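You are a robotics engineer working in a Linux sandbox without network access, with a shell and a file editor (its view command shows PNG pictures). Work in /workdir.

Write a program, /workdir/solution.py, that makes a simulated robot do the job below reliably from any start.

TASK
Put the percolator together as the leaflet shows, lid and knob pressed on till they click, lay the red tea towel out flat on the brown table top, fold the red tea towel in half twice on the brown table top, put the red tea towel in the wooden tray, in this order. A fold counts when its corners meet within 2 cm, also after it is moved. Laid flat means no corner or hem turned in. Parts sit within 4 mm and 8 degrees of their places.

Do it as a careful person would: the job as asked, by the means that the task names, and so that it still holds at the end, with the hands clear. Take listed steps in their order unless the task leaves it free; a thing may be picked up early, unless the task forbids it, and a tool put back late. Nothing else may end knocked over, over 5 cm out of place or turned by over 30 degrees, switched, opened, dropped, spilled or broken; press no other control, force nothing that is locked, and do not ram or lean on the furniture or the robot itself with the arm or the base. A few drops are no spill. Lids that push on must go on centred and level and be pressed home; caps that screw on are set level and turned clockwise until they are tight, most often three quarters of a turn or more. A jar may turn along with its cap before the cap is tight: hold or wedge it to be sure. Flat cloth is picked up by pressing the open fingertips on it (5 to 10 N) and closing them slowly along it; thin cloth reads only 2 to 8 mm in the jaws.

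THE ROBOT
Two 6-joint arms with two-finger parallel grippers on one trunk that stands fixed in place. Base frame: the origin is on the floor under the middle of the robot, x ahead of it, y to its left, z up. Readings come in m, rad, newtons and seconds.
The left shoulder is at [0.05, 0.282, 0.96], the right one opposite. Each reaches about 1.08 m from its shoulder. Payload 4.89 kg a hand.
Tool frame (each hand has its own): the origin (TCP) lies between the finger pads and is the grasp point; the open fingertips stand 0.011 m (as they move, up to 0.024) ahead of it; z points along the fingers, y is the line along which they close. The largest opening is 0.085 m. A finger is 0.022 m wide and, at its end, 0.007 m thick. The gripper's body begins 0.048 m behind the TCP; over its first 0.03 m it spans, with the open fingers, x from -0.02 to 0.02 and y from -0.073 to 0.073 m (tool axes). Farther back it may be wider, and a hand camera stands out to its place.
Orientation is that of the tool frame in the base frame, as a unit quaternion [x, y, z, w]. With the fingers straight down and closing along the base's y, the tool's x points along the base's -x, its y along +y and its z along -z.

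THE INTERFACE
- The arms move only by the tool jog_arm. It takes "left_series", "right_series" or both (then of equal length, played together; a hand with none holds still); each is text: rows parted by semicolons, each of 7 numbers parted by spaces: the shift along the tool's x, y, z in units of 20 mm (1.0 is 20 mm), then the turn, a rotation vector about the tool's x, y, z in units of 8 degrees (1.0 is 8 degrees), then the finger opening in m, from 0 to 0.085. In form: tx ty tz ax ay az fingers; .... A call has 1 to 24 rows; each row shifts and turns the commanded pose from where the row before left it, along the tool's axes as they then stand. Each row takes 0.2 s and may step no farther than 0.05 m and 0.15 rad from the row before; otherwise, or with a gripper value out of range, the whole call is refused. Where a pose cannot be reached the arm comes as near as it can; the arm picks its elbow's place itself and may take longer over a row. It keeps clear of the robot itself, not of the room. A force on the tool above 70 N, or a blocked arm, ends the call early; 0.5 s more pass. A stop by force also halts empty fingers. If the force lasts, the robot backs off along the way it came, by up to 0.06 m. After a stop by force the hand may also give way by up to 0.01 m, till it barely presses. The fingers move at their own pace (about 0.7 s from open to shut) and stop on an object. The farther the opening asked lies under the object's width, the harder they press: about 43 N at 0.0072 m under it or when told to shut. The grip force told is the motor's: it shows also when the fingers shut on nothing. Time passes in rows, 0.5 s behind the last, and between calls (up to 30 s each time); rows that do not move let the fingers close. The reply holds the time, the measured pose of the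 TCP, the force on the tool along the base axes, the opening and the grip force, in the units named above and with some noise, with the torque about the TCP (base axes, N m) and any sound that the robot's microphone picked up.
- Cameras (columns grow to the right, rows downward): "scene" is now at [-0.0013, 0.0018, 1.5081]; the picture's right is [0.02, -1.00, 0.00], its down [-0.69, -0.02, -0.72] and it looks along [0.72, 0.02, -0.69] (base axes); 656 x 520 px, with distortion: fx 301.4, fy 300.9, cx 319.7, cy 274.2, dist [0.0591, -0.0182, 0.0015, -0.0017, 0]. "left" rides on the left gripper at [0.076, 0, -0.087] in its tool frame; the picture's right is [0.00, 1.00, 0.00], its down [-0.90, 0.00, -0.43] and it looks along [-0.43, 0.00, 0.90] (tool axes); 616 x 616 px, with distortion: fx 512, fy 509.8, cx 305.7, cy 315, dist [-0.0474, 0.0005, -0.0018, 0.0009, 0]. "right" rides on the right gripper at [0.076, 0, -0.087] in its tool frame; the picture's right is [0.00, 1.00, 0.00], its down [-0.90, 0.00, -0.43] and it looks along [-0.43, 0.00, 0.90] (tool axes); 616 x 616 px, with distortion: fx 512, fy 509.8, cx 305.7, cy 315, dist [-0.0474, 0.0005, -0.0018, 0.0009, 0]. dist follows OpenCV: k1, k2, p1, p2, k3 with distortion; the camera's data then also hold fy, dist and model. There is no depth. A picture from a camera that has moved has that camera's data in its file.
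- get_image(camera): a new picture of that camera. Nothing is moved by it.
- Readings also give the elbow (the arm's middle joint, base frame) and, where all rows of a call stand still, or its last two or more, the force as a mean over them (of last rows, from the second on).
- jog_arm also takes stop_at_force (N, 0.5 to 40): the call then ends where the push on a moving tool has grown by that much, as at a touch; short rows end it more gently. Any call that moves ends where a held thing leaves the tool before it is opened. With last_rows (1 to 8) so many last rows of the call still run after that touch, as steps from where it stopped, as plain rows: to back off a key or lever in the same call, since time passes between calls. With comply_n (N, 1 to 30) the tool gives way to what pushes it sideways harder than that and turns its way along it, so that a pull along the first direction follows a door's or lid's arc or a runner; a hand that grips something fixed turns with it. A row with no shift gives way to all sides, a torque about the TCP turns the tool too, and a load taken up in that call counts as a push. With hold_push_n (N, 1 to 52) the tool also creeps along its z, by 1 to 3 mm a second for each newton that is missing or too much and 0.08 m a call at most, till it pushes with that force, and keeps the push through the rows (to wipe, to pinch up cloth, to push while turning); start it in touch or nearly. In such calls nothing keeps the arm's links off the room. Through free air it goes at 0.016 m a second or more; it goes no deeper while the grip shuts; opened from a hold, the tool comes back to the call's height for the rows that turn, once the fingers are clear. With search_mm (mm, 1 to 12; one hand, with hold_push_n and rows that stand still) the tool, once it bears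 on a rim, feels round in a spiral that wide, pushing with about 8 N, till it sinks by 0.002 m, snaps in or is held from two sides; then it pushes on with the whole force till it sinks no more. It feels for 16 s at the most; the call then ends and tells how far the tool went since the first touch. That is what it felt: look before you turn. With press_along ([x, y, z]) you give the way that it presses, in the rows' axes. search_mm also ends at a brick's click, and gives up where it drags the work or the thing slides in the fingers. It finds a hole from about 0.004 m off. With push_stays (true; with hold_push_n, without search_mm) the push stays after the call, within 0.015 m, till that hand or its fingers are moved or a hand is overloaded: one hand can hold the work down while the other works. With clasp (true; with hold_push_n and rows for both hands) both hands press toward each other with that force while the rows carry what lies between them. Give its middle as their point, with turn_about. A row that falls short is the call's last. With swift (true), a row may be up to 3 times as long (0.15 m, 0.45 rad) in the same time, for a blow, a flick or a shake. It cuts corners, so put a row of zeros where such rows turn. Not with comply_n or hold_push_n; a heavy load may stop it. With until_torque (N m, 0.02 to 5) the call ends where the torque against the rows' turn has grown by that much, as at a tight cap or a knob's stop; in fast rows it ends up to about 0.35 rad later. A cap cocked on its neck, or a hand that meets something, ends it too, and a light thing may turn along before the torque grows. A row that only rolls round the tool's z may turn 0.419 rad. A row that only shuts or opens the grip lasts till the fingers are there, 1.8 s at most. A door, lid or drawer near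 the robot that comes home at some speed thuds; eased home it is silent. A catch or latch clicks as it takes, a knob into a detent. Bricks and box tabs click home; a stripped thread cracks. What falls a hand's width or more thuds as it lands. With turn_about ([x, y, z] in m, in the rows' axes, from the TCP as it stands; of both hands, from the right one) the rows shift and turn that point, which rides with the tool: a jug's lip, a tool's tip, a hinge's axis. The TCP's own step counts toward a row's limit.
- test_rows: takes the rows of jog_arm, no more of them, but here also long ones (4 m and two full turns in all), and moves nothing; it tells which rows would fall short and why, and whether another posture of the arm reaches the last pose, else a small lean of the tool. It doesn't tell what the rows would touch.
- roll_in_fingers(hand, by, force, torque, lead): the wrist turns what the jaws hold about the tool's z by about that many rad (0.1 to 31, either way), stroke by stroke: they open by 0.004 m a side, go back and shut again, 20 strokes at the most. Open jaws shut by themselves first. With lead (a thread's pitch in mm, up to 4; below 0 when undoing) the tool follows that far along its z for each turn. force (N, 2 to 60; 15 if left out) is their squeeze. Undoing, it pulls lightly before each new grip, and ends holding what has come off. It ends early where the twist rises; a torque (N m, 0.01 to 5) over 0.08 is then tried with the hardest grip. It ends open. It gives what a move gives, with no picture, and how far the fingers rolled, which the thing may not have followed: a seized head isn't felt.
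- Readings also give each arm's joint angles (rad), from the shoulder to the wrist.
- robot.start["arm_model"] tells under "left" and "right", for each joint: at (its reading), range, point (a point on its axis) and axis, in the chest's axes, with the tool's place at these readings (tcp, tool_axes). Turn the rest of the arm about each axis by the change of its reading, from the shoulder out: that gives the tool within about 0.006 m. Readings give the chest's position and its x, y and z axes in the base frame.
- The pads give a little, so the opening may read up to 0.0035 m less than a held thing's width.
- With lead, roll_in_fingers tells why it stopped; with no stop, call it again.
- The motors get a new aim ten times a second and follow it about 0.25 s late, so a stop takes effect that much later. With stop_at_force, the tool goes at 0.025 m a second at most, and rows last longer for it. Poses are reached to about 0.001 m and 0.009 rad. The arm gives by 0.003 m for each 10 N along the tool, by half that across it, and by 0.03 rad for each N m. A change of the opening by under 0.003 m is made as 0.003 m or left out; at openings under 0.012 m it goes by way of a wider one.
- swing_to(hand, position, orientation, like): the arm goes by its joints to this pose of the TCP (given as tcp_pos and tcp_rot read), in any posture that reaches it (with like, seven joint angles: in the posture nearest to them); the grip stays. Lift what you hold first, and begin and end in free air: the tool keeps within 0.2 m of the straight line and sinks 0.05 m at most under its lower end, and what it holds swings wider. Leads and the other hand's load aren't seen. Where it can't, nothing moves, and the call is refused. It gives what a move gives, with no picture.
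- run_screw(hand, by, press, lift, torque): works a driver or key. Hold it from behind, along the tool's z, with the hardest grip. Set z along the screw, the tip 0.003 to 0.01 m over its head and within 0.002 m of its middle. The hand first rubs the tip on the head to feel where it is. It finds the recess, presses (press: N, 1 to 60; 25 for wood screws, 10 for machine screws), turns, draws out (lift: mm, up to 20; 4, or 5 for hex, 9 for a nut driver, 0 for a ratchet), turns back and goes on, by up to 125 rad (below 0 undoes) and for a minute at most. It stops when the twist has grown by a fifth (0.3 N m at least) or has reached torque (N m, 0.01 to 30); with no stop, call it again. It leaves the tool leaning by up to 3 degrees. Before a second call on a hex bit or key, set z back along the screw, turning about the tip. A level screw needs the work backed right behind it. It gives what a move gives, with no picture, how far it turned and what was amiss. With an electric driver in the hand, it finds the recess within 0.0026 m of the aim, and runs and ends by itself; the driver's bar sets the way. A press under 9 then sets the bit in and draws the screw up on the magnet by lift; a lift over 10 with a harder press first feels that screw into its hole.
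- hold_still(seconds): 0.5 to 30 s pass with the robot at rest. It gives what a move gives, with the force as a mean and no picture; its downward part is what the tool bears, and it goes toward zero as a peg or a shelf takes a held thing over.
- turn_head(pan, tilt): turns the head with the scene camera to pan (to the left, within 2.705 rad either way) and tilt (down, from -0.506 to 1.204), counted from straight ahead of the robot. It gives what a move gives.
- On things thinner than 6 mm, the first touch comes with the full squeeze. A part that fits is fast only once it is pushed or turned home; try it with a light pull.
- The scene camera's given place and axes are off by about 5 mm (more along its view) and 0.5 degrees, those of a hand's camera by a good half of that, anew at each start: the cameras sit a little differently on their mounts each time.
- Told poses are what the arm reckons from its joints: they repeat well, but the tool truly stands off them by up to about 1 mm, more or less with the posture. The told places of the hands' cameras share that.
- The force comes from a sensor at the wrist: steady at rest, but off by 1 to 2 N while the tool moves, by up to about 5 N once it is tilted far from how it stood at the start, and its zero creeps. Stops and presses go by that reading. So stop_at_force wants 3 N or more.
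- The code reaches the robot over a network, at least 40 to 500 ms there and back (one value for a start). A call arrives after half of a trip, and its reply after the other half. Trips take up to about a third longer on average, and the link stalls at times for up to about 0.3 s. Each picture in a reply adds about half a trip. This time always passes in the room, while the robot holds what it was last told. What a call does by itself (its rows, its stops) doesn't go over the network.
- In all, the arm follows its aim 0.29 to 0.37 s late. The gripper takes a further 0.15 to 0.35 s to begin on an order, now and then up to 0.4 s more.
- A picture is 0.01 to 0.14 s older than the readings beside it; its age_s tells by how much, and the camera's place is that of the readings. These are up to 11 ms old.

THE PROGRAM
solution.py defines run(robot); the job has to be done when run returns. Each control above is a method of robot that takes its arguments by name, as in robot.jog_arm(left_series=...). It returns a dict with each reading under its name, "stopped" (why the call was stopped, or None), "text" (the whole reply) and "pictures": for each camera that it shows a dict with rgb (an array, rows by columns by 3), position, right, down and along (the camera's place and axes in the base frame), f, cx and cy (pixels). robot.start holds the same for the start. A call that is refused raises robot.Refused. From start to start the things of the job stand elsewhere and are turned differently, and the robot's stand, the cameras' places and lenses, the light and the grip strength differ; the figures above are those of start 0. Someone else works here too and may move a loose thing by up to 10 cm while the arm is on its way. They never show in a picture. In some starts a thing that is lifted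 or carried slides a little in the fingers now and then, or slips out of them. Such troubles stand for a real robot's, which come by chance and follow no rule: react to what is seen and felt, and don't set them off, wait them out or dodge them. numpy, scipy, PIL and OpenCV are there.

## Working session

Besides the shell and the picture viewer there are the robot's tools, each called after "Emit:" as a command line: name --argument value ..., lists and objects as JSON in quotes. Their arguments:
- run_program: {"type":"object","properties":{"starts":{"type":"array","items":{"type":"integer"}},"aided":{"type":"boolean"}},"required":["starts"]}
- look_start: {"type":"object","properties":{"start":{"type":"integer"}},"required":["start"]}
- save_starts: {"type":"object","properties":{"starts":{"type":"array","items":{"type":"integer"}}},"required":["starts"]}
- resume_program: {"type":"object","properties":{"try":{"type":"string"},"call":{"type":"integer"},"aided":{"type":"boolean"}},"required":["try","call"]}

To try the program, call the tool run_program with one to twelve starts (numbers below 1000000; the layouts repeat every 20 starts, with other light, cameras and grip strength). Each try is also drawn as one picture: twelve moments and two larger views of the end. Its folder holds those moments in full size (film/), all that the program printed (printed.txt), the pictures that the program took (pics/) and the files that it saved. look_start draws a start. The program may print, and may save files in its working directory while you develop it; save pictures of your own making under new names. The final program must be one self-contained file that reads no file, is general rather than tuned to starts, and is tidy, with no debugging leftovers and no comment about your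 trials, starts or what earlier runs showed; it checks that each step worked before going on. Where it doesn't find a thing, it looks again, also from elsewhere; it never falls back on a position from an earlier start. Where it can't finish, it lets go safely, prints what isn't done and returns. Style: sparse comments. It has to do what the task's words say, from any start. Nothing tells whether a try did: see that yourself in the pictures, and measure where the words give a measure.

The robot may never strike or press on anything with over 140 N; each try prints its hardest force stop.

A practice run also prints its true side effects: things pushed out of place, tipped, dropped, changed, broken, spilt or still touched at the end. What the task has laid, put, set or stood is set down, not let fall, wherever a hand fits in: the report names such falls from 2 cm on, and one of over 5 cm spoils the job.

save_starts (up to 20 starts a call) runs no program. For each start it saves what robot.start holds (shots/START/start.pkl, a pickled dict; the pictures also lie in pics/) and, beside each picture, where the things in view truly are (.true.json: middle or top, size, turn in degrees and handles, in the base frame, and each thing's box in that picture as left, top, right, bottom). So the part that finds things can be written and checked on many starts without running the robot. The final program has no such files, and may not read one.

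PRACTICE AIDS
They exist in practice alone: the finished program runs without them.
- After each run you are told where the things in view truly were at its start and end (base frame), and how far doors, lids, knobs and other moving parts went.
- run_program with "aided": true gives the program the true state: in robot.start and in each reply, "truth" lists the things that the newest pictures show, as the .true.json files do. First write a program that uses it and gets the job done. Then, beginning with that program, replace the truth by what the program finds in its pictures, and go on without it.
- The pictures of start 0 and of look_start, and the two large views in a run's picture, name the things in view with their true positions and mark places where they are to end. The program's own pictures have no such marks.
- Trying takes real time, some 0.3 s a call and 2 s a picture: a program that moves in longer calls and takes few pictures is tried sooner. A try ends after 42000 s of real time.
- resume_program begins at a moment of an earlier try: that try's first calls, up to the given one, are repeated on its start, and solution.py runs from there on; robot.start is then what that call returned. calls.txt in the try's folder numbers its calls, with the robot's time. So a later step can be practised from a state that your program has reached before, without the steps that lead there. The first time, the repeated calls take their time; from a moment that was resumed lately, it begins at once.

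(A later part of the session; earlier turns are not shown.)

```bash
cd /workdir && cat src/h_job.py
```

```text
# Spreading, folding and putting away the towel

AWAY, BACK, LEFT, RIGHT = X[:2], -X[:2], Y[:2], -Y[:2]
PATIENCE = 2000


def sidelong(y, yaw, camera_side):
    """The pose with the shut fingertips one over the other at the table's edge."""
    R = tool(yaw, 72, -90 * camera_side)
    return at((FRONT - 0.003 - 0.011 * abs(toward(yaw)[1]), y), 0.004) - R[:, 2] * tip_ahead(0), R


class Towel(ClothHands):
    def __init__(self, rig, posts):
        super().__init__(rig, posts)
        self.hem_side, self.doubted, self.depth = {}, [], 0
        self.laid_flat, self.ironed, self.poor_lays = False, False, 0

    def at_corner(self, hand, tip, other):
        """A pinch across that hem of the corner which runs most nearly toward the other place."""
        for hem in sorted(tip.edges, key=lambda edge: edge @ (tip.at - other)):
            inward = left_of(hem) * np.sign(left_of(hem) @ (tip.edges[0] + tip.edges[1]))
            along = 0.02 + 0.04 / np.tan(np.radians(np.clip(tip.angle, 45, 90)))
            pinch = self.aim(hand, tip.at + along * hem + (INSET + SPAN) * inward, SPAN / 2 * inward, (-hem, hem))
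            if pinch:
                self.hem_side[hand] = np.sign(pinch.R[:2, 0] @ hem)
                return pinch

    def worth(self, tip):
        return tip.score - 0.5 * sum(norm(tip.at - place) < 0.06 for place in self.doubted)

    def take(self, pinches, sight):
        if not self.pinch(pinches, sight, 10):
            self.doubted += [p.spot - 2 * p.sweep for hand, p in pinches.items() if hand not in self.holders]
            self.let_go([hand for hand in pinches if len(pinches) == 2 or hand not in self.holders])
            raise Again("the pinch took nothing")

    def trail(self):
        """Hangs the towel from one hand and draws it down to that hand's side, so that the farthest corner trails."""
        hand = self.holders[0]
        lo, hi = self.room(0.85)
        first, last = (max(lo, -0.25), min(hi - 0.01, 0.2))[::hand.side]
        self.fly({})
        rise, top = (hand.leaning(at(xy, height), tool()) for xy, height in (((0.78, (hand.pos[1] + first) / 2), 0.34), ((0.76, first), 0.49)))
        self.carry({hand: [hand.leaning(hand.pos + UP * 0.06, hand.R), rise, top]})
        self.rig.wait()
        SCENE("hung", [hand])
        self.carry({hand: [hand.leaning(at((0.765, first + 0.12 * (last - first)), 0.42), tool()),
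                           (at((0.75, last - 0.04 * hand.side), 0.08), tool()), (at((0.745, last), 0.045),)]}, speed=0.15)
        self.centre, self.doubted, self.laid_flat, self.poor_lays = np.array([0.77, (first + last) / 2]), [], False, 0

    def drag(self, sight):
        """Takes the heap where it lies thick and hangs it out."""
        depth = cv2.distanceTransform(sight.mask.astype(np.uint8), cv2.DIST_L2, 3)
        spots = on_plan(np.argwhere(depth > min(0.6 * depth.max(), 28))[::60, ::-1])
        for spot in sorted(spots, key=lambda p: 0.2 * sum(norm(p - q) < 0.04 for q in self.doubted) - norm(p - sight.centre)):
            for hand in sorted(self.hands, key=lambda h: -h.side * spot[1]):
                p = self.aim(hand, spot, np.zeros(2), [-toward(hand.bearing(spot))], 0.06)
                if p:
                    self.doubted.append(spot)
                    self.fly({hand: (on_tips(spot, p.R, 0.07, p.span), p.R, p.span)})
                    hand.feel(on_tips(spot, p.R, 0, p.span), force=6)
                    hand.grip(0)
                    SHOT("heap", [hand])
                    if hand.width > HOLDS:
                        self.holders = [hand]
                        self.trail()
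                    return self.let_go([hand])
        raise Trouble("the towel is out of reach")

    def hang_wide(self, x, way, run, height, lean):
        """Hangs the towel taut between the hands; gives the ends and the tools' axes for its lay, and its span."""
        lo, hi = self.room()
        middle, gap = min(max(0, lo + 0.2), hi - 0.2), min(norm(self.rig.left.pos - self.rig.right.pos) - 0.01, 0.32)
        upright = {hand: facing((0, -hand.side * self.hem_side[hand])) for hand in self.hands}
        self.hang({hand: np.array([x, middle + hand.side * gap / 2]) for hand in self.hands}, upright, way, run, height, lean)
        gap = self.stretch()
        self.centre = np.array([0.77, middle])
        return {hand: np.array([x, middle + hand.side * min(gap, 0.4) / 2]) for hand in self.hands}, upright, gap

    def lay_away(self):
        """Draws the towel up over the table's edge, so that its free corners come to lie flat and near."""
        left, right = self.hands
        ends, upright, gap = self.hang_wide(0.895, AWAY, 0.335, 0.29, 0)
        if gap < 0.25:
            self.let_go(self.holders[:1])
            return self.trail()
        for hand, end in ends.items():
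            R = trailing(upright[hand], AWAY, -20)
            while abs(end[1]) > 0.1 and clearance(on_tips(end, R, 0.02), R, 0.035, self.obstacles()) < 0.012:
                end[1] -= 0.005 * hand.side
        self.sweep(ends, upright, AWAY, [(0.325, 0.12, 10), (0.25, 0.055, 10), (0.045, 0.04, 0), (0, 0.02, -20)])
        mask, redness = cloth_mask(*plan_of(self.rig.scene()))
        covered = mask[on_plan_box((0.69, ends[right][1] + 0.01), (0.83, ends[left][1] - 0.01))].mean()
        upper = on_plan_box((0.75, ends[right][1] + 0.07), (0.88, ends[left][1] - 0.07))
        weave = weave_of(slope_of(redness)[upper][cv2.erode(mask.astype(np.uint8), disk(4))[upper] > 0])
        log("covered", round(covered, 2), np.round(weave, 2), TRUTH("red tea towel"))
        self.doubted, self.laid_flat, self.ironed = [end + AWAY * 0.02 for end in ends.values()], False, False
        self.poor_lays = self.poor_lays + 1 if covered < 0.4 else 0
        thicker = max(self.hands, key=lambda hand: hand.width)
        if gap < 0.395 and covered > 0.6:
            loose = self.hands
        elif self.poor_lays and thicker.width > 0.0037:
            loose = [thicker]
        elif self.poor_lays > 1:
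            loose = self.holders[:1]
        else:
            # Held by a diagonal, it lies double: the hand that stays is the one to which the upper layer's long hem runs.
            loose = [left if weave.imag < 0 else right]
        self.let_go(loose, AWAY)
        if self.poor_lays > 1:
            self.trail()

    def lay_flat(self):
        ends, upright, _ = self.hang_wide(0.7, BACK, 0.24, 0.26, 30)
        self.sweep(ends, upright, BACK, [(0.22, 0.225, 30), (0.03, 0.045, 0), (0, 0.028, -20)])
        self.sweep(ends, upright, BACK, [(0, 0.004, -20)], 0.05)
        self.stroke_off(ends, upright, BACK)
        self.doubted, self.laid_flat, self.ironed = [end + BACK * 0.045 for end in ends.values()], True, False

    def take_hem(self, sight):
        """Takes a towel that lies mostly open by the better of its long hems, and lays it anew; False if it can't."""
        tips = four_corners(sight)
        if not tips:
            return False
        near, far = tips[:2], tips[2:]
        if share_shown(sight) > 0.93:
            self.doubted = []
        clean = not self.laid_flat and min(map(self.worth, near)) > -0.15 and norm(near[0].at - near[1].at) > LENGTH - 0.045
        # Laid away by its near hem it is turned over, so that what was tucked under comes to lie on top.
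        for pair in (near, far) if clean or self.ironed else sorted((near, far), key=lambda pair: -min(map(self.worth, pair))):
            pinches = {hand: self.at_corner(hand, tip, other.at) for hand, tip, other in zip(self.hands, pair, pair[::-1])}
            if all(pinches.values()):
                log("== hem", pair is near, clean, [(t.at, round(t.score, 2)) for t in tips])
                self.take(pinches, sight)
                self.lay_flat() if clean and pair is near else self.lay_away()
                return True
        return False

    def iron_corners(self, sight):
        """Strokes out the corners that are turned in, once after each lay; False if there is nothing to stroke."""
        corners = [] if self.ironed else turned_in(sight, self.laid_flat or share_shown(sight) > 0.94)
        for edge, out in corners:
            self.ironed = True
            self.iron(edge, out)
        return bool(corners)

    def take_first(self, sight):
        for tip in sorted(sight.tips, key=self.worth, reverse=True):
            for hand in sorted(self.hands, key=lambda h: -h.side * tip.at[1]):
                pinch = self.worth(tip) > -0.1 and self.at_corner(hand, tip, tip.at - Y[:2] * hand.side)
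                if pinch:
                    log("== first", tip.at)
                    self.take({hand: pinch}, sight)
                    self.trail()
                    return True
        return False

    def take_second(self, sight):
        """Takes a corner with the free hand, if it can the one at the other end of the long hem."""
        hand, held = self.free[0], self.holders[0].pos[:2]
        blunt = blunt_tip(sight, LEFT * hand.side + BACK * 1.6 * (held[0] > 0.82))
        tips = [tip for tip in sight.tips + [blunt] if (tip.at - held)[1] * hand.side > 0.2]
        farthest = norm(points_of(sight.mask) - held).max()

        def worth(tip):
            return self.worth(tip) + 0.4 * (0.28 < norm(tip.at - held) < farthest - 0.025) - 0.6 * (norm(tip.at - held) < 0.27)

        for tip in sorted(tips, key=worth, reverse=True):
            pinch = worth(tip) > -0.6 and self.at_corner(hand, tip, held)
            if pinch:
                log("== second", tip.at, round(tip.score, 2), round(norm(tip.at - held), 3), round(farthest, 3))
                self.take({hand: pinch}, sight)
                self.lay_away()
                return True
        return False

    def recover(self):
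        """Brings the towel down if a hand holds it in the air."""
        if len(self.holders) == 2:
            self.let_go(self.holders[:1])
        if self.holders and self.holders[0].pos[2] > TABLE + 0.07:
            self.trail()

    def spread(self):
        """Takes the towel by one corner after another till it lies flat; gives what shows of it then."""
        while self.rig.reply["time"] < PATIENCE:
            try:
                self.recover()
                sight = self.survey()
                if self.holders:
                    if not self.take_second(sight):
                        self.let_go(self.holders)
                elif lies_flat(sight):
                    return sight
                elif not (self.iron_corners(sight) or self.take_hem(sight) or self.take_first(sight)):
                    self.drag(sight)
            except Again as why:
                log("AGAIN", why)
        raise Trouble("the towel does not lie flat")

    def pinch_up(self, pinches, sight):
        if not all(pinches.values()):
            raise Again("the towel is out of reach")
        for push in (7, 10, 10):
            if self.pinch({hand: p for hand, p in pinches.items() if hand not in self.holders}, sight, push):
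                return
        raise Again("the pinch took nothing")

    def lane(self):
        """The y along which the towel is folded."""
        return min(-0.02, self.room(0.9)[1] - 0.17)

    def fold_across(self, sight):
        """Lifts the towel by the middles of its long hems and draws the hanging halves up over the table's edge."""
        near, far = midline(sight.mask)
        line, drop = unit(far - near), LENGTH / 2 - SPAN / 2
        self.pinch_up({hand: self.aim(hand, spot, np.zeros(2), [-line], leans=leans) for hand, spot, leans
                       in zip(self.hands, (near + 0.026 * line, far - 0.026 * line), ([25], [0, 10, 20, 25]))}, sight)
        ridge = np.array([FRONT + 0.025 + drop, self.lane()])
        ends = {hand: ridge + hand.side * LEFT * (norm(far - near) / 2 - 0.026) for hand in self.hands}
        upright = {hand: turn(UP, -90 - heading(line)) @ hand.R for hand in self.hands}
        self.hang(ends, upright, AWAY, drop + 0.067, drop + 0.035, 15)
        self.sweep(ends, upright, AWAY, [(drop + 0.06, 0.08, 25), (drop - 0.02, 0.035, 25), (0.05, 0.018, 15), (0, 0.008, 10)], 0.1)
        self.let_go(self.hands, AWAY, 0.024)
        self.centre = ridge - AWAY * drop / 2

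    def steer(self, sight, first, last, push=4):
        """Presses the open fingertips on the towel at one place and yaw, and leads it along to another."""
        hand, (start, yaw), (end, final) = self.rig.left, first, last
        shares = np.r_[[0] * 5, np.linspace(0, 1, 4 + int(max(norm(end - start) / 0.007, abs(final - yaw) / 4))), 1]
        poses = [(start + (end - start) * s, tool(yaw + (final - yaw) * s)) for s in shares]
        with suppress(Again):
            self.come_down({hand: Pinch(start, np.zeros(2), tool(yaw), 0.075, 0)}, sight)
            self.rig.play({hand: [(on_tips(xy, R, 0.007, 0.075), R, 0.075) for xy, R in poses]}, hold_push_n=push)
            SHOT("stroked", [hand])
            hand.shift(UP * 0.05, speed=0.08)
            self.centre = sight.centre + end - start
        return self.survey()

    def swivel(self, sight, way):
        """Turns the folded towel to the left or right till its longer sides point away from the robot."""
        for _ in range(4):
            shape = oblong(sight.mask)
            angle = way * ((45 - way * heading(shape.along)) % 180 - 45)
            log("swivel?", angle)
            if abs(angle) < 12:
                return sight
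            goal = np.array([FRONT + 0.03 + shape.length / 2, self.lane()])
            sight = self.steer(sight, (sight.centre, -angle / 2), (goal, angle / 2), 8)
        raise Again("the towel does not come round")

    def check_fold(self, sight, length, width):
        if not is_folded(sight, length, width):
            raise Again("the fold is not true")
        self.depth = max(norm(np.subtract(*midline(sight.mask))), length)
        return sight

    def tug(self, sight, overhang):
        """Draws the folded towel along till it lies square and stands out over the table's edge; gives what shows of it then."""
        for _ in range(4):
            near, far = midline(sight.mask)
            line = unit(far - near)
            edge, goal = far - self.depth * line, FRONT - overhang
            log("edge?", edge, heading(line))
            if abs(edge[0] - goal) < 0.004 and abs(heading(line)) < 2.5 and abs(edge[1] - self.lane()) < 0.03:
                return sight
            ahead = max(0.052, FRONT + 0.02 - edge[0]) if goal < edge[0] else self.depth - 0.04
            last = np.array([goal + ahead - 0.002 * (goal < edge[0]), self.lane()])
            sight = self.steer(sight, (edge + ahead * line, heading(line)), (last, 0))
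        raise Again("the towel does not come along")

    def take_edge(self, places):
        """Takes all the layers by their faces where they stand out over the table's edge; the lower fingers rise along its front."""
        rows = {}
        for hand, (y, yaw, camera_side) in places.items():
            (pos, R), ahead = sidelong(y, yaw, camera_side), flat3(toward(yaw))
            rows[hand] = [(pos + 0.9 * ahead * (tip_ahead(0) - tip_ahead(w) + 0.15 * w) - UP * 0.07 * w, R, w) for w in np.linspace(OPEN, 0, 10)]
        self.fly({hand: (path[0][0] + [-0.05, 0, 0.06], *path[0][1:]) for hand, path in rows.items()})
        self.rig.glide({hand: [(path[0][0] - X * 0.05,)] for hand, path in rows.items()}, speed=0.1)
        self.rig.glide({hand: [path[0]] for hand, path in rows.items()}, speed=0.025, ease=0, stop_at_force=4)
        SHOT("round", rows)
        self.rig.play(rows)
        self.rig.play({hand: path[-1:] for hand, path in rows.items()})
        SHOT("gripped", rows)
        self.holders = list(rows)
        if min(hand.width for hand in rows) < HOLDS:
            self.let_go(self.holders, width=0.02)
            raise Again("the edge was missed")

    def fold_over(self, sight):
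        """Takes the doubled towel by its near corners, draws it closer, and turns them over onto the far ones."""
        near, far = midline(sight.mask)
        line = unit(far - near)
        left, (middle, half) = left_of(line), span_at(sight.mask, near, line, 0.015)
        self.take_edge({hand: (middle[1] + hand.side * (half - 0.024), heading(line) - 22 * hand.side, hand.side) for hand in self.hands})
        pull = line * (FRONT + 0.032 + self.depth / 2 - far[0])
        self.lead({hand: [(hand.pos + [*pull, 0.014], turn(Y, 12) @ hand.R)] for hand in self.hands}, 0.08)
        SCENE("drawn", self.hands)
        routes = {hand: [] for hand in self.hands}
        for hand in self.hands:
            tips = (hand.pos + hand.R[:, 2] * tip_ahead(0))[:2]
            radius = (far + pull - tips) @ line - self.depth / 2
            for angle in range(15, 181, 15):
                (across, up), share = toward(angle), angle / 180
                R = turn(flat3(left), 95 * toward(angle / 2)[1]) @ hand.R
                place = at(tips + line * (radius * (1 - across) - 0.026 * share ** 1.5), 0.014 + 0.62 * radius * up + 0.014 * share)
                routes[hand].append((place - R[:, 2] * tip_ahead(0), R))
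        self.lead(routes, 0.08)
        self.rig.wait()
        guesses = {hand: middle + far - near + pull + hand.side * half * left for hand in self.hands}
        errors = {hand: corner_near(hand.look(), guess, line, hand.side * left) - guess for hand, guess in guesses.items()}
        log("turned", [(hand.pos, round(hand.width * 1000, 1)) for hand in self.hands], TRUTH("red tea towel"), list(guesses.values()), list(errors.values()))
        aside = left * (errors[self.rig.left] @ left + 0.003)
        self.lead({hand: [(hand.pos + [*(aside + line * (error @ line + 0.018)), -0.012],)] for hand, error in errors.items()}, 0.03)
        self.let_go(self.hands, -line, 0.026)
        self.centre = np.array([FRONT + 0.1, middle[1]])

    def stow(self, sight):
        """Takes the folded towel where its four corners meet, and lays it in the tray along its diagonal."""
        hand, slant = self.rig.left, 33
        middle, half = span_at(sight.mask, midline(sight.mask)[0], AWAY, 0.02)
        self.take_edge({hand: (middle[1] + half - 0.026, -slant, -1)})
        way = toward(180 - slant)
        hanging = facing(left_of(way))
        self.carry({hand: [(hand.pos + [0.005, 0, 0.04],), (hand.pos + [0.07, -0.04, 0.17], trailing(hanging, way, 55)),
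                           (hand.pos + [0.12, -0.06, 0.26], trailing(hanging, way, 35))]}, speed=0.1)
        SCENE("raised", [hand])
        for _ in range(3):
            along = self.tray.along * np.sign(self.tray.along[0])
            way = toward(heading(along) + 180 - slant)
            ends, upright = {hand: self.tray.centre - 0.077 * along + 0.045 * left_of(along)}, {hand: facing(left_of(way))}
            self.hang(ends, upright, way, 0.225, 0.27, 35)
            if not self.tray_has_moved():
                break
        self.sweep(ends, upright, way, [(0.225, 0.22, 35), (0.165, 0.16, 35), (0.075, 0.11, 35)], 0.08)
        SCENE("drawn", [hand])
        self.sweep(ends, upright, way, [(0.025, 0.055, 35), (0, 0.024, 35)], 0.08)
        self.let_go([hand], width=0.016)
        self.centre = self.tray.centre

    def is_stowed(self):
        sight = see_towel([self.find_tray()], 0.012)
        if sight is None:
            return False
        points = points_of(sight.mask) - self.tray.centre
        reach = np.abs(points @ np.array([self.tray.along, left_of(self.tray.along)]).T).max(0)
        log("stowed?", reach)
        return is_folded(sight, LENGTH / 2, WIDTH / 2, 0.008) and (reach < np.array(TRAY) / 2 + 0.005).all()

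    def put_down(self):
        self.recover()
        self.let_go(self.holders)

    def run(self):
        for _ in range(4):
            try:
                self.put_down()
                self.find_tray()
                self.fold_across(self.spread())
                self.fold_over(self.tug(self.check_fold(self.swivel(self.survey(), -1), WIDTH, LENGTH / 2), 0.024))
                sight = self.tug(self.check_fold(self.swivel(self.survey(), 1), LENGTH / 2, WIDTH / 2), 0.03)
                self.find_tray()
                self.stow(sight)
                if self.is_stowed():
                    return
            except Again as why:
                log("AGAIN (whole)", why)
        raise Trouble("the towel does not lie folded in the tray")
```

```bash
cd /workdir && cat src/f_cloth.py
```

```text
# Seeing the towel and the tray

PLAN_AT, PLAN_SIZE = np.array([FRONT + 0.008, -0.55]), (600, 1350)
TRAY, LENGTH, WIDTH = (0.286, 0.216), 0.417, 0.277
Tip = namedtuple("Tip", "at edges angle score")
Sight = namedtuple("Sight", "mask seen whole centre tips views")
Oblong = namedtuple("Oblong", "centre along length width")


def on_plan(pixels):
    return np.asarray(pixels, float)[..., ::-1] * 0.001 + PLAN_AT


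def on_plan_box(lo, hi):
    return tuple(slice(*np.clip((np.array([a, b]) - origin) * 1000, 0, None).astype(int)) for a, b, origin in zip(lo, hi, PLAN_AT))


def plan_of(view, height=0.0):
    """The picture as seen from straight above, a pixel to the millimetre, and where it shows anything."""
    rows, columns = np.mgrid[0:PLAN_SIZE[0]:5, 0:PLAN_SIZE[1]:5] + 2
    uv = view.project(np.dstack([on_plan(np.dstack([columns, rows])), np.full(rows.shape, TABLE + height)]))
    uv = cv2.resize(uv.astype(np.float32), PLAN_SIZE[::-1])
    return cv2.remap(view.rgb, uv, None, cv2.INTER_LINEAR), cv2.remap(view.mask, uv, None, cv2.INTER_NEAREST) > 0


def disk(radius):
    return cv2.getStructuringElement(cv2.MORPH_ELLIPSE, (2 * radius + 1, 2 * radius + 1))


def opened(mask, radius):
    return cv2.morphologyEx(mask.astype(np.uint8), cv2.MORPH_OPEN, disk(radius))


def contour(mask):
    return max(cv2.findContours(mask.astype(np.uint8), cv2.RETR_EXTERNAL, cv2.CHAIN_APPROX_NONE)[0], key=cv2.contourArea)


def filled(mask):
    return cv2.drawContours(np.zeros(mask.shape, np.uint8), [contour(mask)], 0, 1, -1) > 0


def against_wood(rgb, seen):
    """Redness, yellowness and lightness over those of the table top, and where that shows."""
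    layers = np.array(chroma(rgb))
    wood = seen & (layers[1] - 0.3 * layers[0] > np.percentile((layers[1] - 0.3 * layers[0])[seen], 50))
    for _ in range(3):
        red, yellow, light = layers - np.median(layers[:, wood][:, ::7], 1)[:, None, None]
        wood = seen & (np.abs(yellow - 0.3 * red) < 0.12) & (np.abs(red) < 0.17)
    return red, yellow, light, wood


def cloth_mask(rgb, seen):
    """The towel's red checks, and the pale stripes and hems beside them."""
    red, yellow, light, wood = against_wood(rgb, seen)
    hue = yellow - 0.3 * red
    checks = opened(seen & (red > 0.2) & (hue < -0.15) & (light > -0.6), 2)
    if checks.sum() < 600:
        return np.zeros_like(seen), red
    near = cv2.distanceTransform(1 - checks, cv2.DIST_L2, 3) < 28
    weight = np.where(near, 0.05, 1).astype(np.float32) * wood

    def spread(image):
        return cv2.resize(cv2.GaussianBlur(cv2.resize(image, None, fx=0.125, fy=0.125, interpolation=cv2.INTER_AREA), (0, 0), 4), PLAN_SIZE[::-1])

    cut = 0.55 * np.median(hue[checks > 0]) + 0.45 * spread(hue * weight) / (spread(weight) + 1e-6)
    mask = opened(seen & near & (hue < cut) & (red > -0.62) & ((light > -0.25) | (red > -0.1)), 1)
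    count, labels = cv2.connectedComponents(cv2.morphologyEx(mask, cv2.MORPH_CLOSE, disk(2)))
    votes = np.bincount(labels[checks > 0], minlength=count)[1:]
    return (filled(labels == votes.argmax() + 1) if count > 1 else np.zeros_like(seen)), red


def outline(mask):
    """Points a millimetre apart round the mask, in pixels."""
    c = ndi.gaussian_filter1d(contour(mask)[:, 0].astype(float), 1.2, axis=0, mode="wrap")
    c = np.vstack([c, c[:1]])
    t = np.r_[0, np.cumsum(norm(np.diff(c, axis=0)))]
    return np.stack([np.interp(np.arange(0, t[-1]), t, c[:, i]) for i in (0, 1)], 1)


def slope_of(image):
    return cv2.Sobel(image, cv2.CV_32F, 1, 0, ksize=5) + 1j * cv2.Sobel(image, cv2.CV_32F, 0, 1, ksize=5)


def weave_of(slopes):
    """The checks' direction as a complex number with four times its angle; the longer, the clearer it is."""
    return (np.abs(slopes) ** 2 * np.exp(4j * np.angle(slopes))).sum() / ((np.abs(slopes) ** 2).sum() + 1e-9)


def find_tips(mask, seen, redness):
    """The outline's sharp points, scored by how much they look like a corner of the weave."""
    c = outline(mask)
    before, after = unit(c - np.roll(c, 12, 0)), unit(np.roll(c, -12, 0) - c)
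    bend = np.degrees(np.arctan2(np.sign(cross(c, np.roll(c, -1, 0)).sum()) * cross(before, after), (before * after).sum(1)))
    slope = slope_of(redness)
    inner = np.argwhere(cv2.erode(mask.astype(np.uint8), disk(4)))
    room = cv2.distanceTransform(seen.astype(np.uint8), cv2.DIST_L2, 3)
    tips = []
    for i in np.flatnonzero((bend > 40) & (bend == ndi.maximum_filter1d(bend, 21, mode="wrap"))):
        sides = [c[(i + way * np.arange(5, 30)) % len(c)] for way in (1, -1)]
        middles = [side.mean(0) for side in sides]
        fits = [np.linalg.svd(side - middle, full_matrices=False) for side, middle in zip(sides, middles)]
        edges = [vt[0] * np.sign(vt[0] @ (middle - c[i])) for (_, _, vt), middle in zip(fits, middles)]
        angle = np.degrees(np.arccos(np.clip(edges[0] @ edges[1], -1, 1)))
        if not 15 < angle < 140 or room[int(c[i, 1]), int(c[i, 0])] < 8:
            continue
        point = middles[0] + edges[0] * cross(middles[1] - middles[0], edges[1]) / cross(*edges)
        blunt, wavy = norm(point - c[i]), max(s[1] for _, s, _ in fits) / 5
        weave = weave_of(slope[tuple(inner[norm(inner - c[i, ::-1]) < 48].T)])
        square = min((weave * np.exp(-4j * np.arctan2(e[1], e[0]))).real for e in edges)
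        score = square - abs(angle - 90) / 40 - max(0, wavy - 0.3) / 2 - max(0, blunt - 2.5) / 8
        tips.append(Tip(on_plan(point if blunt < 6 else c[i]), [e[::-1] for e in edges], angle, score))
    return sorted(tips, key=lambda tip: -tip.score)


def points_of(mask):
    return on_plan(np.argwhere(mask)[:, ::-1])


def blunt_tip(sight, way):
    """The towel's farthest point along this way, taken for a poor corner."""
    points = points_of(sight.mask)
    reach = points @ unit(way)
    return Tip(points[reach > reach.max() - 0.002].mean(0), list(toward(heading(way) + np.array([135, 225]))), 90, -0.5)


def see_towel(views, height=0.0):
    """What these views together show of the towel, or None."""
    mask, seen, redness = np.ones(PLAN_SIZE, bool), np.zeros(PLAN_SIZE, bool), np.zeros(PLAN_SIZE, np.float32)
    for view in views:
        rgb, shown = plan_of(view, height)
        cloth, red = cloth_mask(rgb, shown)
        mask &= cloth | ~shown
        seen |= shown
        redness[shown] = red[shown]
    mask = opened(mask & seen, 1)
    if mask.sum() < 1000:
        return None
    mask = filled(mask)
    whole = not (cv2.dilate(mask.astype(np.uint8), disk(3)) & ~seen).any()
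    seen[0] = False
    return Sight(mask, seen, whole, on_plan(np.argwhere(mask).mean(0)[::-1]), find_tips(mask, seen, redness), views)


def oblong(mask):
    a, b, c, _ = on_plan(cv2.boxPoints(cv2.minAreaRect(contour(mask))))
    long, short = sorted((b - a, c - b), key=norm, reverse=True)
    return Oblong((a + c) / 2, unit(long), norm(long), norm(short))


def corners_of(shape, margin=0.0):
    along, across = shape.along * (shape.length / 2 + margin), left_of(shape.along) * (shape.width / 2 + margin)
    return shape.centre + np.array([along + across, along - across, -along - across, across - along])


def has_moved(sight, view, spot):
    """Whether the towel's outline round this spot is no longer where it was seen."""
    rgb, shown = plan_of(view)
    near = on_plan_box(spot - 0.07, spot + 0.07)
    red, yellow, _ = chroma(rgb[near])
    was, both = sight.mask[near].astype(np.uint8), (shown & sight.seen)[near]
    hue = cv2.blur(yellow - 0.3 * red, (5, 5))
    inside, outside = hue[both & (cv2.erode(was, disk(12)) > 0)], hue[both & (cv2.dilate(was, disk(12)) == 0)]
    if min(len(inside), len(outside)) < 300:
        return False
    cut = (np.percentile(inside, 30) + np.percentile(outside, 70)) / 2
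    wrong = max((inside > cut).mean(), (outside < cut).mean())
    log("moved?", round(wrong, 2), round(np.median(inside), 2), round(np.median(outside), 2), len(inside), len(outside))
    return wrong > 0.4


def midline(mask):
    """The near and the far end of the line that halves the towel, square to the two sides that it crosses."""
    shape = oblong(mask)
    along = max((shape.along, -shape.along, left_of(shape.along), -left_of(shape.along)), key=lambda v: v[0])
    points = points_of(mask)
    centre = points.mean(0)
    u, v = (points - centre) @ along, (points - centre) @ left_of(along)
    inner, middle = np.abs(v) < v.max() - 0.02, u[np.abs(v) < 0.025]
    along = unit(along - np.polyfit(v[inner], u[inner], 1)[0] * left_of(along))
    return [centre + along * (middle.mean() + side * len(middle) * 1e-6 / 0.05 / 2) for side in (-1, 1)]


def span_at(mask, point, line, ahead):
    """The middle and the half of the towel's span across this line at the point, as measured a little ahead of it."""
    points = points_of(mask) - point
    across = points[np.abs(points @ line - ahead) < 0.01] @ left_of(line)
    return point + left_of(line) * across.mean(), len(across) * 1e-6 / 0.02 / 2


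def share_shown(sight):
    return sight.mask.sum() * 1e-6 / LENGTH / WIDTH


def is_square(tip, least=-0.15):
    return tip.score > least and abs(tip.angle - 90) < 20


def four_corners(sight):
    """The tips at the near left, near right, far left and far right of a towel that lies mostly open from left to right, or None."""
    shape = oblong(sight.mask)
    if share_shown(sight) < 0.6 or shape.length < 0.33 or abs(shape.along[1]) < 0.8:
        return None
    left = shape.along * np.sign(shape.along[1])
    blunt = [blunt_tip(sight, side * left + near * left_of(left)) for near in (1, -1) for side in (1, -1)]
    return [max([b] + [tip for tip in sight.tips if norm(tip.at - b.at) < 0.03], key=lambda tip: tip.score) for b in blunt]


def lies_flat(sight):
    """Whether the towel shows at its full size, square, and with four clean corners."""
    tips = sight.whole and four_corners(sight)
    if not tips:
        return False
    a, b, c, d = (tip.at for tip in tips)
    log("flat?", round(share_shown(sight), 3), norm([a - b, c - d, a - c, b - d, a - d, b - c]), [(round(t.angle), round(t.score, 2)) for t in tips], TRUTH("red tea towel"))
    return (share_shown(sight) > 0.94 and norm([a - b, c - d]).min() > LENGTH - 0.014 and norm([a - c, b - d]).min() > WIDTH - 0.014
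            and abs(norm(a - d) - norm(b - c)) < 0.02 and all(is_square(tip, -0.45) for tip in tips))


def turned_in(sight, all_round):
    """For each near corner, or each of all four, that is turned in: the place where the outline ends there, and the way out."""
    tips = four_corners(sight)
    if not tips or share_shown(sight) < 0.7:
        return []
    shape, points, found = oblong(sight.mask), points_of(sight.mask), []
    left = shape.along * np.sign(shape.along[1])
    for i, tip in enumerate(tips if all_round else tips[:2]):
        along, across = left * (1, -1)[i % 2], left_of(left) * (1, -1)[i // 2]
        corner = tip.at if is_square(tip) else shape.centre + along * shape.length / 2 + across * shape.width / 2
        short = [not is_square(tip) or is_square(other) and norm(tip.at - other.at) < size - 0.014
                 for other, size in ((tips[i ^ 1], LENGTH), (tips[i ^ 2], WIDTH * all_round))]
        out, inner = unit(along * short[0] + across * short[1]), corner - 0.02 * (along + across)
        line = (points - inner)[np.abs(cross(points - inner, out)) < 0.004] @ out
        if any(short) and len(line):
            found.append((inner + out * line.max(), out))
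    return found


def is_folded(sight, length, width, slack=0.0):
    """Whether the outline is a clean oblong of the size that the fold should leave."""
    shape = oblong(sight.mask)
    extra = np.array([shape.length - length, shape.width - width])
    fill = sight.mask.sum() * 1e-6 / shape.length / shape.width
    log("folded?", extra * 1000, round(fill, 3), SPANS(sight), TRUTH("red tea towel"), MEET())
    return sight.whole and -0.022 < extra.min() and extra.max() < 0.018 + slack and fill > 0.87 - slack / width


def see_tray(view):
    """The place where a tray's outline best covers the pale wood in the picture, or None."""
    rgb, seen = plan_of(view, 0.02)
    red, yellow, light, _ = against_wood(rgb, seen)
    pale = np.clip((light - 0.2) * 8, -1, 1) * seen
    pale = cv2.resize(np.where((yellow - 0.3 * red > -0.14) & (red < 0.05), pale, np.minimum(pale, 0)).astype(np.float32),
                      None, fx=1 / 3, fy=1 / 3, interpolation=cv2.INTER_AREA)
    offsets = (np.dstack(np.mgrid[-70:71, -70:71])) * 0.003
    best, tray = 0.3, None
    for along in toward(np.arange(-90, 90, 3)):
        outside = np.maximum(np.abs(offsets @ along) - TRAY[0] / 2, np.abs(offsets @ left_of(along)) - TRAY[1] / 2)
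        rim = np.where(np.abs(outside) < 0.025, -np.sign(outside), 0.2 * (outside < 0)).astype(np.float32)
        score = cv2.filter2D(pale, -1, rim / np.abs(rim).sum(), borderType=cv2.BORDER_CONSTANT)
        _, top, _, pixel = cv2.minMaxLoc(score)
        if top > best:
            best, tray = top, Oblong(on_plan(np.array(pixel) * 3 + 1), along, *TRAY)
    if tray is None:
        return None

    def moved(by):
        return Oblong(tray.centre + by[:2], toward(heading(tray.along) + np.degrees(by[2])), *TRAY)

    def rim_edges(by):
        corners = corners_of(moved(by))
        points = np.vstack([np.linspace(a, b, 24)[2:-2] for a, b in zip(corners, np.roll(corners, 1, 0))])
        tangents = np.repeat(unit(np.roll(corners, 1, 0) - corners), 20, 0)
        return np.c_[points, np.full(80, TABLE + 0.034)], np.c_[tangents, np.zeros(80)], np.ones(80)

    by, share = fit_edges(view, rim_edges, np.zeros(3), [0.02, 0.02, 0.05], (18, 10, 5, 3))
    log("tray", tray.centre, best, moved(by), share)
    return moved(by) if share > 0.4 else tray


def edge_near(view, place, out):
    """How far out from this place the towel's edge lies, as the first sharp step that is met from outside; None if there is none."""
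    steps = np.arange(0.04, -0.03, -0.0005)
    lines = place + steps[:, None] * out + np.linspace(-0.005, 0.005, 9)[:, None, None] * left_of(out)
    uv = view.project(np.dstack([lines, np.full(lines.shape[:2], TABLE + 0.003)]))
    tone = sample(view.tone, uv)
    sharp = (norm(tone[:, 2:] - tone[:, :-2]) > 1) & view.sees(uv[:, 2:]) & view.sees(uv[:, :-2])
    found = steps[2:][sharp.argmax(1)][sharp.any(1)]
    return np.median(found) if len(found) > 5 else None


def corner_near(view, guess, ahead, aside):
    """The towel's corner that points ahead and aside, as a close view shows it near the guess; else the guess."""
    corner = guess
    for out, other, inset in ((ahead, aside, 0.022), (aside, ahead, 0.012), (ahead, aside, 0.012)):
        step = edge_near(view, corner - inset * other, out)
        if step is None:
            return guess
        corner = corner + step * out
    return corner
```

```bash
cd /workdir && cat src/g_towel.py
```

```text
# Handling cloth

SPAN, INSET, FLAP, HOLDS = 0.044, 0.013, 0.045, 0.001
# spot: where the jaws shut; sweep: how far they travel to it while they shut; R: the tool's axes; span: the opening before;
# rise: how much higher the inner finger stands than the outer one, which travels
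Pinch = namedtuple("Pinch", "spot sweep R span rise")


    """The towel has to be looked at anew."""


def flat3(xy):
    return np.r_[xy[:2], 0.0]


def facing(camera_side, lean=0.0):
    """Fingers down with the camera toward this side, leaning by lean away from it."""
    return tool(heading(-np.asarray(camera_side)), lean)


def on_tips(xy, R, height, width=0.0):
    """The TCP's place for the fingertips at this place and height over the table."""
    return at(xy - R[:2, 2] * tip_ahead(width), height + tip_drop(R, width))


def trailing(R, way, degrees):
    """The tool tipped so that its fingertips lag behind on this way."""
    return turn(flat3(left_of(way)), degrees) @ R


def shutting(pinch, share, height):
    """The tool's pose when this share of the pinch is made."""
    tilt = np.arcsin(np.clip(pinch.rise / (pinch.span * (1 - share) + 0.01), -0.35, 0.35))
    R = trailing(pinch.R, -pinch.sweep, np.degrees(tilt))
    return on_tips(pinch.spot - pinch.sweep * (1 - share), R, height, pinch.span * (1 - share)), R


class ClothHands:
    def __init__(self, rig, posts):
        self.rig, self.hands, self.posts = rig, (rig.left, rig.right), posts
        self.tray, self.tray_from_afar, self.centre, self.holders = None, None, np.array([0.88, 0.1]), []

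    @property
    def free(self):
        return [hand for hand in self.hands if hand not in self.holders]

    def fly(self, goals):
        """Takes the free hands to their poses from above; one that has none gets out of the way."""
        routes = {}
        for hand in self.free:
            pos, R, width = goals.get(hand) or (at((0.6, 0.45 * hand.side), 0.36), tool(), OPEN)
            height = 0.22 if min(pos[1], hand.pos[1]) < self.posts[0][1] + 0.2 else 0.12
            routes[hand] = [hand.leaning(at(hand.pos, max(hand.pos[2] - TABLE, height)), hand.R),
                            (*hand.leaning(at(pos, max(pos[2] - TABLE, height)), R), width), (pos, R)]
        if routes and not self.rig.glide(routes):
            for hand in self.free:
                hand.move((hand.pos + [-0.02, 0.08 * hand.side, 0.05],), hand.leaning(at((0.62, 0.4 * hand.side), 0.3), tool()))
            raise Again("the way was blocked")

    def overlook(self, centre):
        x = np.clip(centre[0] - 0.075, 0.66, 0.72)
        R = tool(0, np.clip(np.degrees(np.arctan((centre[0] - 0.075 - x) / 0.47)), 0, 25))
        y = np.clip(centre[1], -0.15, 0.25)
        self.fly({hand: (*hand.leaning(at((x, y + 0.13 * hand.side), 0.38), R), OPEN) for hand in self.free})
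        return [hand.look() for hand in self.free]

    def survey(self):
        for retry in (self.centre, (0.78, 0.0), (0.95, 0.1), (0.85, 0.35), (0.8, -0.2)):
            sight = see_towel(self.overlook(retry))
            if sight and not sight.whole and not self.holders:
                sight = see_towel(self.overlook(sight.centre))
            if sight:
                self.centre = sight.centre
                log("sight", sight.whole, sight.centre, [(t.at.round(3).tolist(), round(t.angle), round(t.score, 2)) for t in sight.tips], TRUTH("red tea towel"))
                return sight
        raise Trouble("the towel was not found")

    def find_tray(self):
        """Notes where the tray stands; gives the view of it."""
        self.tray_from_afar = guess = see_tray(self.rig.scene())
        for x, y in ([guess.centre] if guess else []) + [(0.87, 0.42), (0.87, 0.62), (0.87, 0.25)]:
            self.fly({self.rig.left: (at((min(x - 0.1, 0.76), y), 0.36), tool(0, 8), OPEN)})
            view = self.rig.left.look()
            self.tray = see_tray(view)
            if self.tray:
                return view
        raise Trouble("the tray was not found")

    def tray_has_moved(self):
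        """Follows the tray with the head's camera, which tells a change of place better than the place itself."""
        was, now = self.tray_from_afar or self.tray, see_tray(self.rig.scene())
        if now is None or min(norm(now.centre - was.centre), norm(now.centre - self.tray.centre)) < (0.02 if self.tray_from_afar else 0.045):
            return False
        error = self.tray.centre - was.centre
        self.tray, self.tray_from_afar = now._replace(centre=now.centre + error * (norm(error) < 0.045)), now
        return True

    def rim(self):
        corners = corners_of(self.tray)
        return np.vstack([np.linspace(a, b, 30) for a, b in zip(corners, np.roll(corners, 1, 0))])

    def room(self, depth=1.0):
        """The span of y in which the hands are clear of the percolator and of the tray, up to this x."""
        rim = self.rim()
        return self.posts[0][1] + 0.16, min(rim[rim[:, 0] < depth, 1].min(initial=1) - 0.03, 0.3)

    def obstacles(self):
        return self.posts + [(*p, 0.002, 0.03) for p in self.rim()]

    def fits(self, hand, pinch):
        posts = self.obstacles() + [(*pinch.spot, 5, -0.006)]
        first, last = shutting(pinch, 0, 0), shutting(pinch, 1, 0)
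        return (min(pinch.spot[0], (pinch.spot - 2 * pinch.sweep)[0]) > FRONT + 0.016
                and min(clearance(*first, pinch.span, posts), clearance(*last, 0, posts)) > 0.003
                and hand.reaches((first[0] + UP * 0.1, first[1]), first, last))

    def aim(self, hand, spot, sweep, sides, span=SPAN, leans=(0, 10, -10, 20, -20, 30, -30), rise=0):
        """A pinch there that the hand can make, with its camera toward one of these sides."""
        options = (Pinch(spot, sweep, facing(side, lean), span, rise) for lean in leans for side in sides)
        return next((pinch for pinch in options if self.fits(hand, pinch)), None)

    def level(self, pinches):
        """Rocks the open jaws on the cloth, to feel how much higher it lies under the inner finger."""
        def rock(rises):
            rows = {}
            for hand, p in pinches.items():
                pos, R = shutting(p._replace(rise=rises[hand]), 0, 0)
                spin = Rot.from_matrix(hand.R.T @ R).as_rotvec()
                rows[hand] = [(hand.pos + flat3(pos - hand.pos) * s, hand.R @ Rot.from_rotvec(spin * s).as_matrix(), p.span)
                              for s in np.minimum(np.arange(1, 10) / 3, 1)]
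            self.rig.play(rows, hold_push_n=7)
            return {hand: hand.pos[2] + 0.0001 * hand.force[2] - tip_drop(hand.R, p.span) for hand, p in pinches.items()}

        outer, inner = rock(dict.fromkeys(pinches, 0.006)), rock(dict.fromkeys(pinches, -0.005))
        rises = {}
        for hand, p in pinches.items():
            rise = np.clip(inner[hand] - outer[hand], -0.005, 0.006)
            rises[hand] = next((r for r in (rise, rise / 2, rise / 4) if hand.reaches(shutting(p._replace(rise=r), 1, 0.02))), 0)
        log("level", [round(r * 1000, 1) for r in rises.values()], [round((z - TABLE) * 1000, 1) for z in outer.values()])
        rock(rises)
        return {hand: p._replace(rise=rises[hand]) for hand, p in pinches.items()}

    def shut(self, pinches, push, start):
        """Presses the fingertips on the cloth and shuts them along it; the fingers follow their orders two rows after the arm."""
        rows = {}
        for hand, p in pinches.items():
            first = np.clip(1 - hand.width / p.span, 0, 1)
            shares = np.r_[[first] * start, np.linspace(first, 1, 10)[1:], 1, 1, 1]
            lift = UP * (hand.pos - shutting(p, first, -0.002 * first)[0])[2]
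            poses = [shutting(p, made, -0.002 * made) for made in shares]
            rows[hand] = [(pos + lift, R, p.span * (1 - asked)) for (pos, R), asked in zip(poses, shares[2:])]
        return self.rig.play(rows, hold_push_n=push)

    def come_down(self, pinches, sight):
        """Brings the open fingertips down to the cloth, if it still lies as it was seen."""
        self.fly({hand: (*shutting(p, 0, 0.07), p.span) for hand, p in pinches.items()})
        if any(has_moved(sight, hand.look(), p.spot) for hand, p in pinches.items()):
            raise Again("the towel was moved")
        self.rig.glide({hand: [shutting(p, 0, 0.007)] for hand, p in pinches.items()}, speed=0.07)

    def pinch(self, pinches, sight, push=7):
        """Pinches the cloth up; True if each of these hands holds it."""
        self.come_down(pinches, sight)
        SHOT("over", pinches)
        if any(p.sweep.any() for p in pinches.values()):
            pinches = self.level(pinches)
        for start in (8, 4, 4):
            if self.shut(pinches, push, start):
                break
        SHOT("shut", pinches)
        self.rig.glide({hand: [(hand.pos + UP * (0.006 + 0.0005 * push), None, 0)] for hand in pinches}, speed=0.05)
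        SHOT("lifted", pinches)
        self.holders += [hand for hand in pinches if hand.width > HOLDS]
        return all(hand in self.holders for hand in pinches)

    def carry(self, routes, **options):
        """Moves the hands that hold the towel, and makes sure that they still do."""
        arrived = self.rig.glide(routes, **options)
        held = [hand for hand in self.holders if hand.width > HOLDS]
        if held != self.holders:
            self.holders = held
            raise Again("the towel slipped")
        return arrived

    def lead(self, routes, speed):
        if not self.carry(routes, speed=speed):
            raise Again("the way was blocked")

    def hang(self, ends, upright, way, run, height, lean):
        """Lifts the towel and wheels it round to where a lay along this way begins."""
        axes = {hand: trailing(upright[hand], way, lean) for hand in ends}
        first, last = np.array([hand.pos for hand in ends]), np.array([on_tips(end - way * run, axes[hand], height) for hand, end in ends.items()])
        before, after = first - first.mean(0), last - last.mean(0)
        spin = (heading(after[0]) - heading(before[0]) + 180) % 360 - 180
        routes = {hand: [hand.leaning(hand.pos + UP * 0.04, hand.R)] for hand in ends}
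        for s, risen in ((0.2, 0.6), (0.45, 1), (0.7, 1), (1, 1)):
            places = (1 - s) * (first.mean(0) + before @ turn(UP, spin * s).T) + s * (last.mean(0) + after @ turn(UP, spin * (s - 1)).T)
            places[:, 2] = first[:, 2] + (last - first)[:, 2] * risen
            for i, hand in enumerate(ends):
                R = axes_of((1 - s) * hand.angles(first[i], hand.R) + s * hand.angles(last[i], axes[hand]))
                routes[hand].append(hand.leaning(places[i], R))
        self.lead(routes, 0.15)
        self.rig.wait()
        SCENE("hung", ends)

    def stretch(self):
        """Draws the hands apart till the cloth is taut; gives their distance."""
        left, right = self.hands
        spare = (0.45 - norm(left.pos - right.pos)) / 2
        self.carry({hand: [(hand.pos + Y * hand.side * spare,)] for hand in self.hands}, speed=0.01, ease=0, stop_at_force=4)
        log("taut", norm(left.pos - right.pos), left.force, right.force)
        return norm(left.pos - right.pos)

    def sweep(self, ends, upright, way, steps, speed=0.12):
        """Leads the hands along the way to their ends; a step is (distance before the end, height, lean)."""
        def pose(hand, back, height, lean):
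            R = trailing(upright[hand], way, lean)
            return on_tips(ends[hand] - way * back, R, height), R

        self.lead({hand: [pose(hand, *step) for step in steps] for hand in ends}, speed)

    def let_go(self, hands, side=None, width=0.035):
        """Opens the jaws, toward this side alone if one is given, and draws the hands back."""
        if hands:
            SHOT("down", hands)
            aside = {hand: 0 * UP if side is None else hand.R[:, 1] * np.sign(hand.R[:2, 1] @ side) * width / 2 for hand in hands}
            self.rig.play({hand: [(hand.pos + aside[hand] * s, hand.R, width * s) for s in (0.25, 0.5, 0.75, 1, 1, 1)] for hand in hands})
            self.holders = [hand for hand in self.holders if hand not in hands]
            SHOT("opened", hands)
            self.rig.glide({hand: [(hand.pos - 0.055 * hand.R[:, 2],)] for hand in hands}, speed=0.07)

    def stroke_off(self, ends, upright, way):
        """Lets go of a hem with the outer fingers pressed on it, and strokes it out along the way."""
        steps = [(0, -20, 0)] * 3 + [(0.001 * i, lean, 0) for i, lean in enumerate((-13, -6, 0, 6, 12), 1)]
        steps += [(0.005 + FLAP * s, 12, SPAN * min(1, 2 * s)) for s in np.linspace(0, 1, 13)[1:]]
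        rows = {hand: [] for hand in ends}
        for hand, end in ends.items():
            for on, lean, width in steps:
                R = trailing(upright[hand], way, lean)
                rows[hand].append((on_tips(end + way * (on - width / 2) + Y[:2] * hand.side * 0.06 * on, R, 0.004, width), R, width))
        SHOT("down", ends)
        self.holders = []
        self.rig.play(rows, hold_push_n=4)
        SHOT("smoothed", ends)
        self.rig.glide({hand: [(hand.pos + UP * 0.04,)] for hand in ends}, speed=0.06)

    def iron(self, edge, out):
        """Holds the cloth down with one finger, and strokes out over its edge with the other."""
        strokes = ((hand, self.aim(hand, edge - 0.052 * out, -span / 2 * out, (left_of(out), -left_of(out)), span, rise=-0.001))
                   for span in (0.082, 0.07, 0.058) for hand in sorted(self.hands, key=lambda h: -h.side * edge[1]))
        hand, stroke = next((pair for pair in strokes if pair[1]), (None, None))
        log("iron", edge, out, stroke and stroke.span)
        if stroke:
            self.fly({hand: (*shutting(stroke, 1, 0.06), 0)})
            hand.move(shutting(stroke, 1, 0.006), speed=0.07)
            SHOT("anchored", [hand])
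            shares = np.r_[[1] * 6, np.linspace(1, 0, 15)[1:], 0, 0, 0, 0]
            self.rig.play({hand: [(*shutting(stroke, made, 0.006), stroke.span * (1 - asked)) for made, asked in zip(shares, shares[2:])]},
                          hold_push_n=4)
            SHOT("swept", [hand])
            hand.shift(UP * 0.05, speed=0.06)
```

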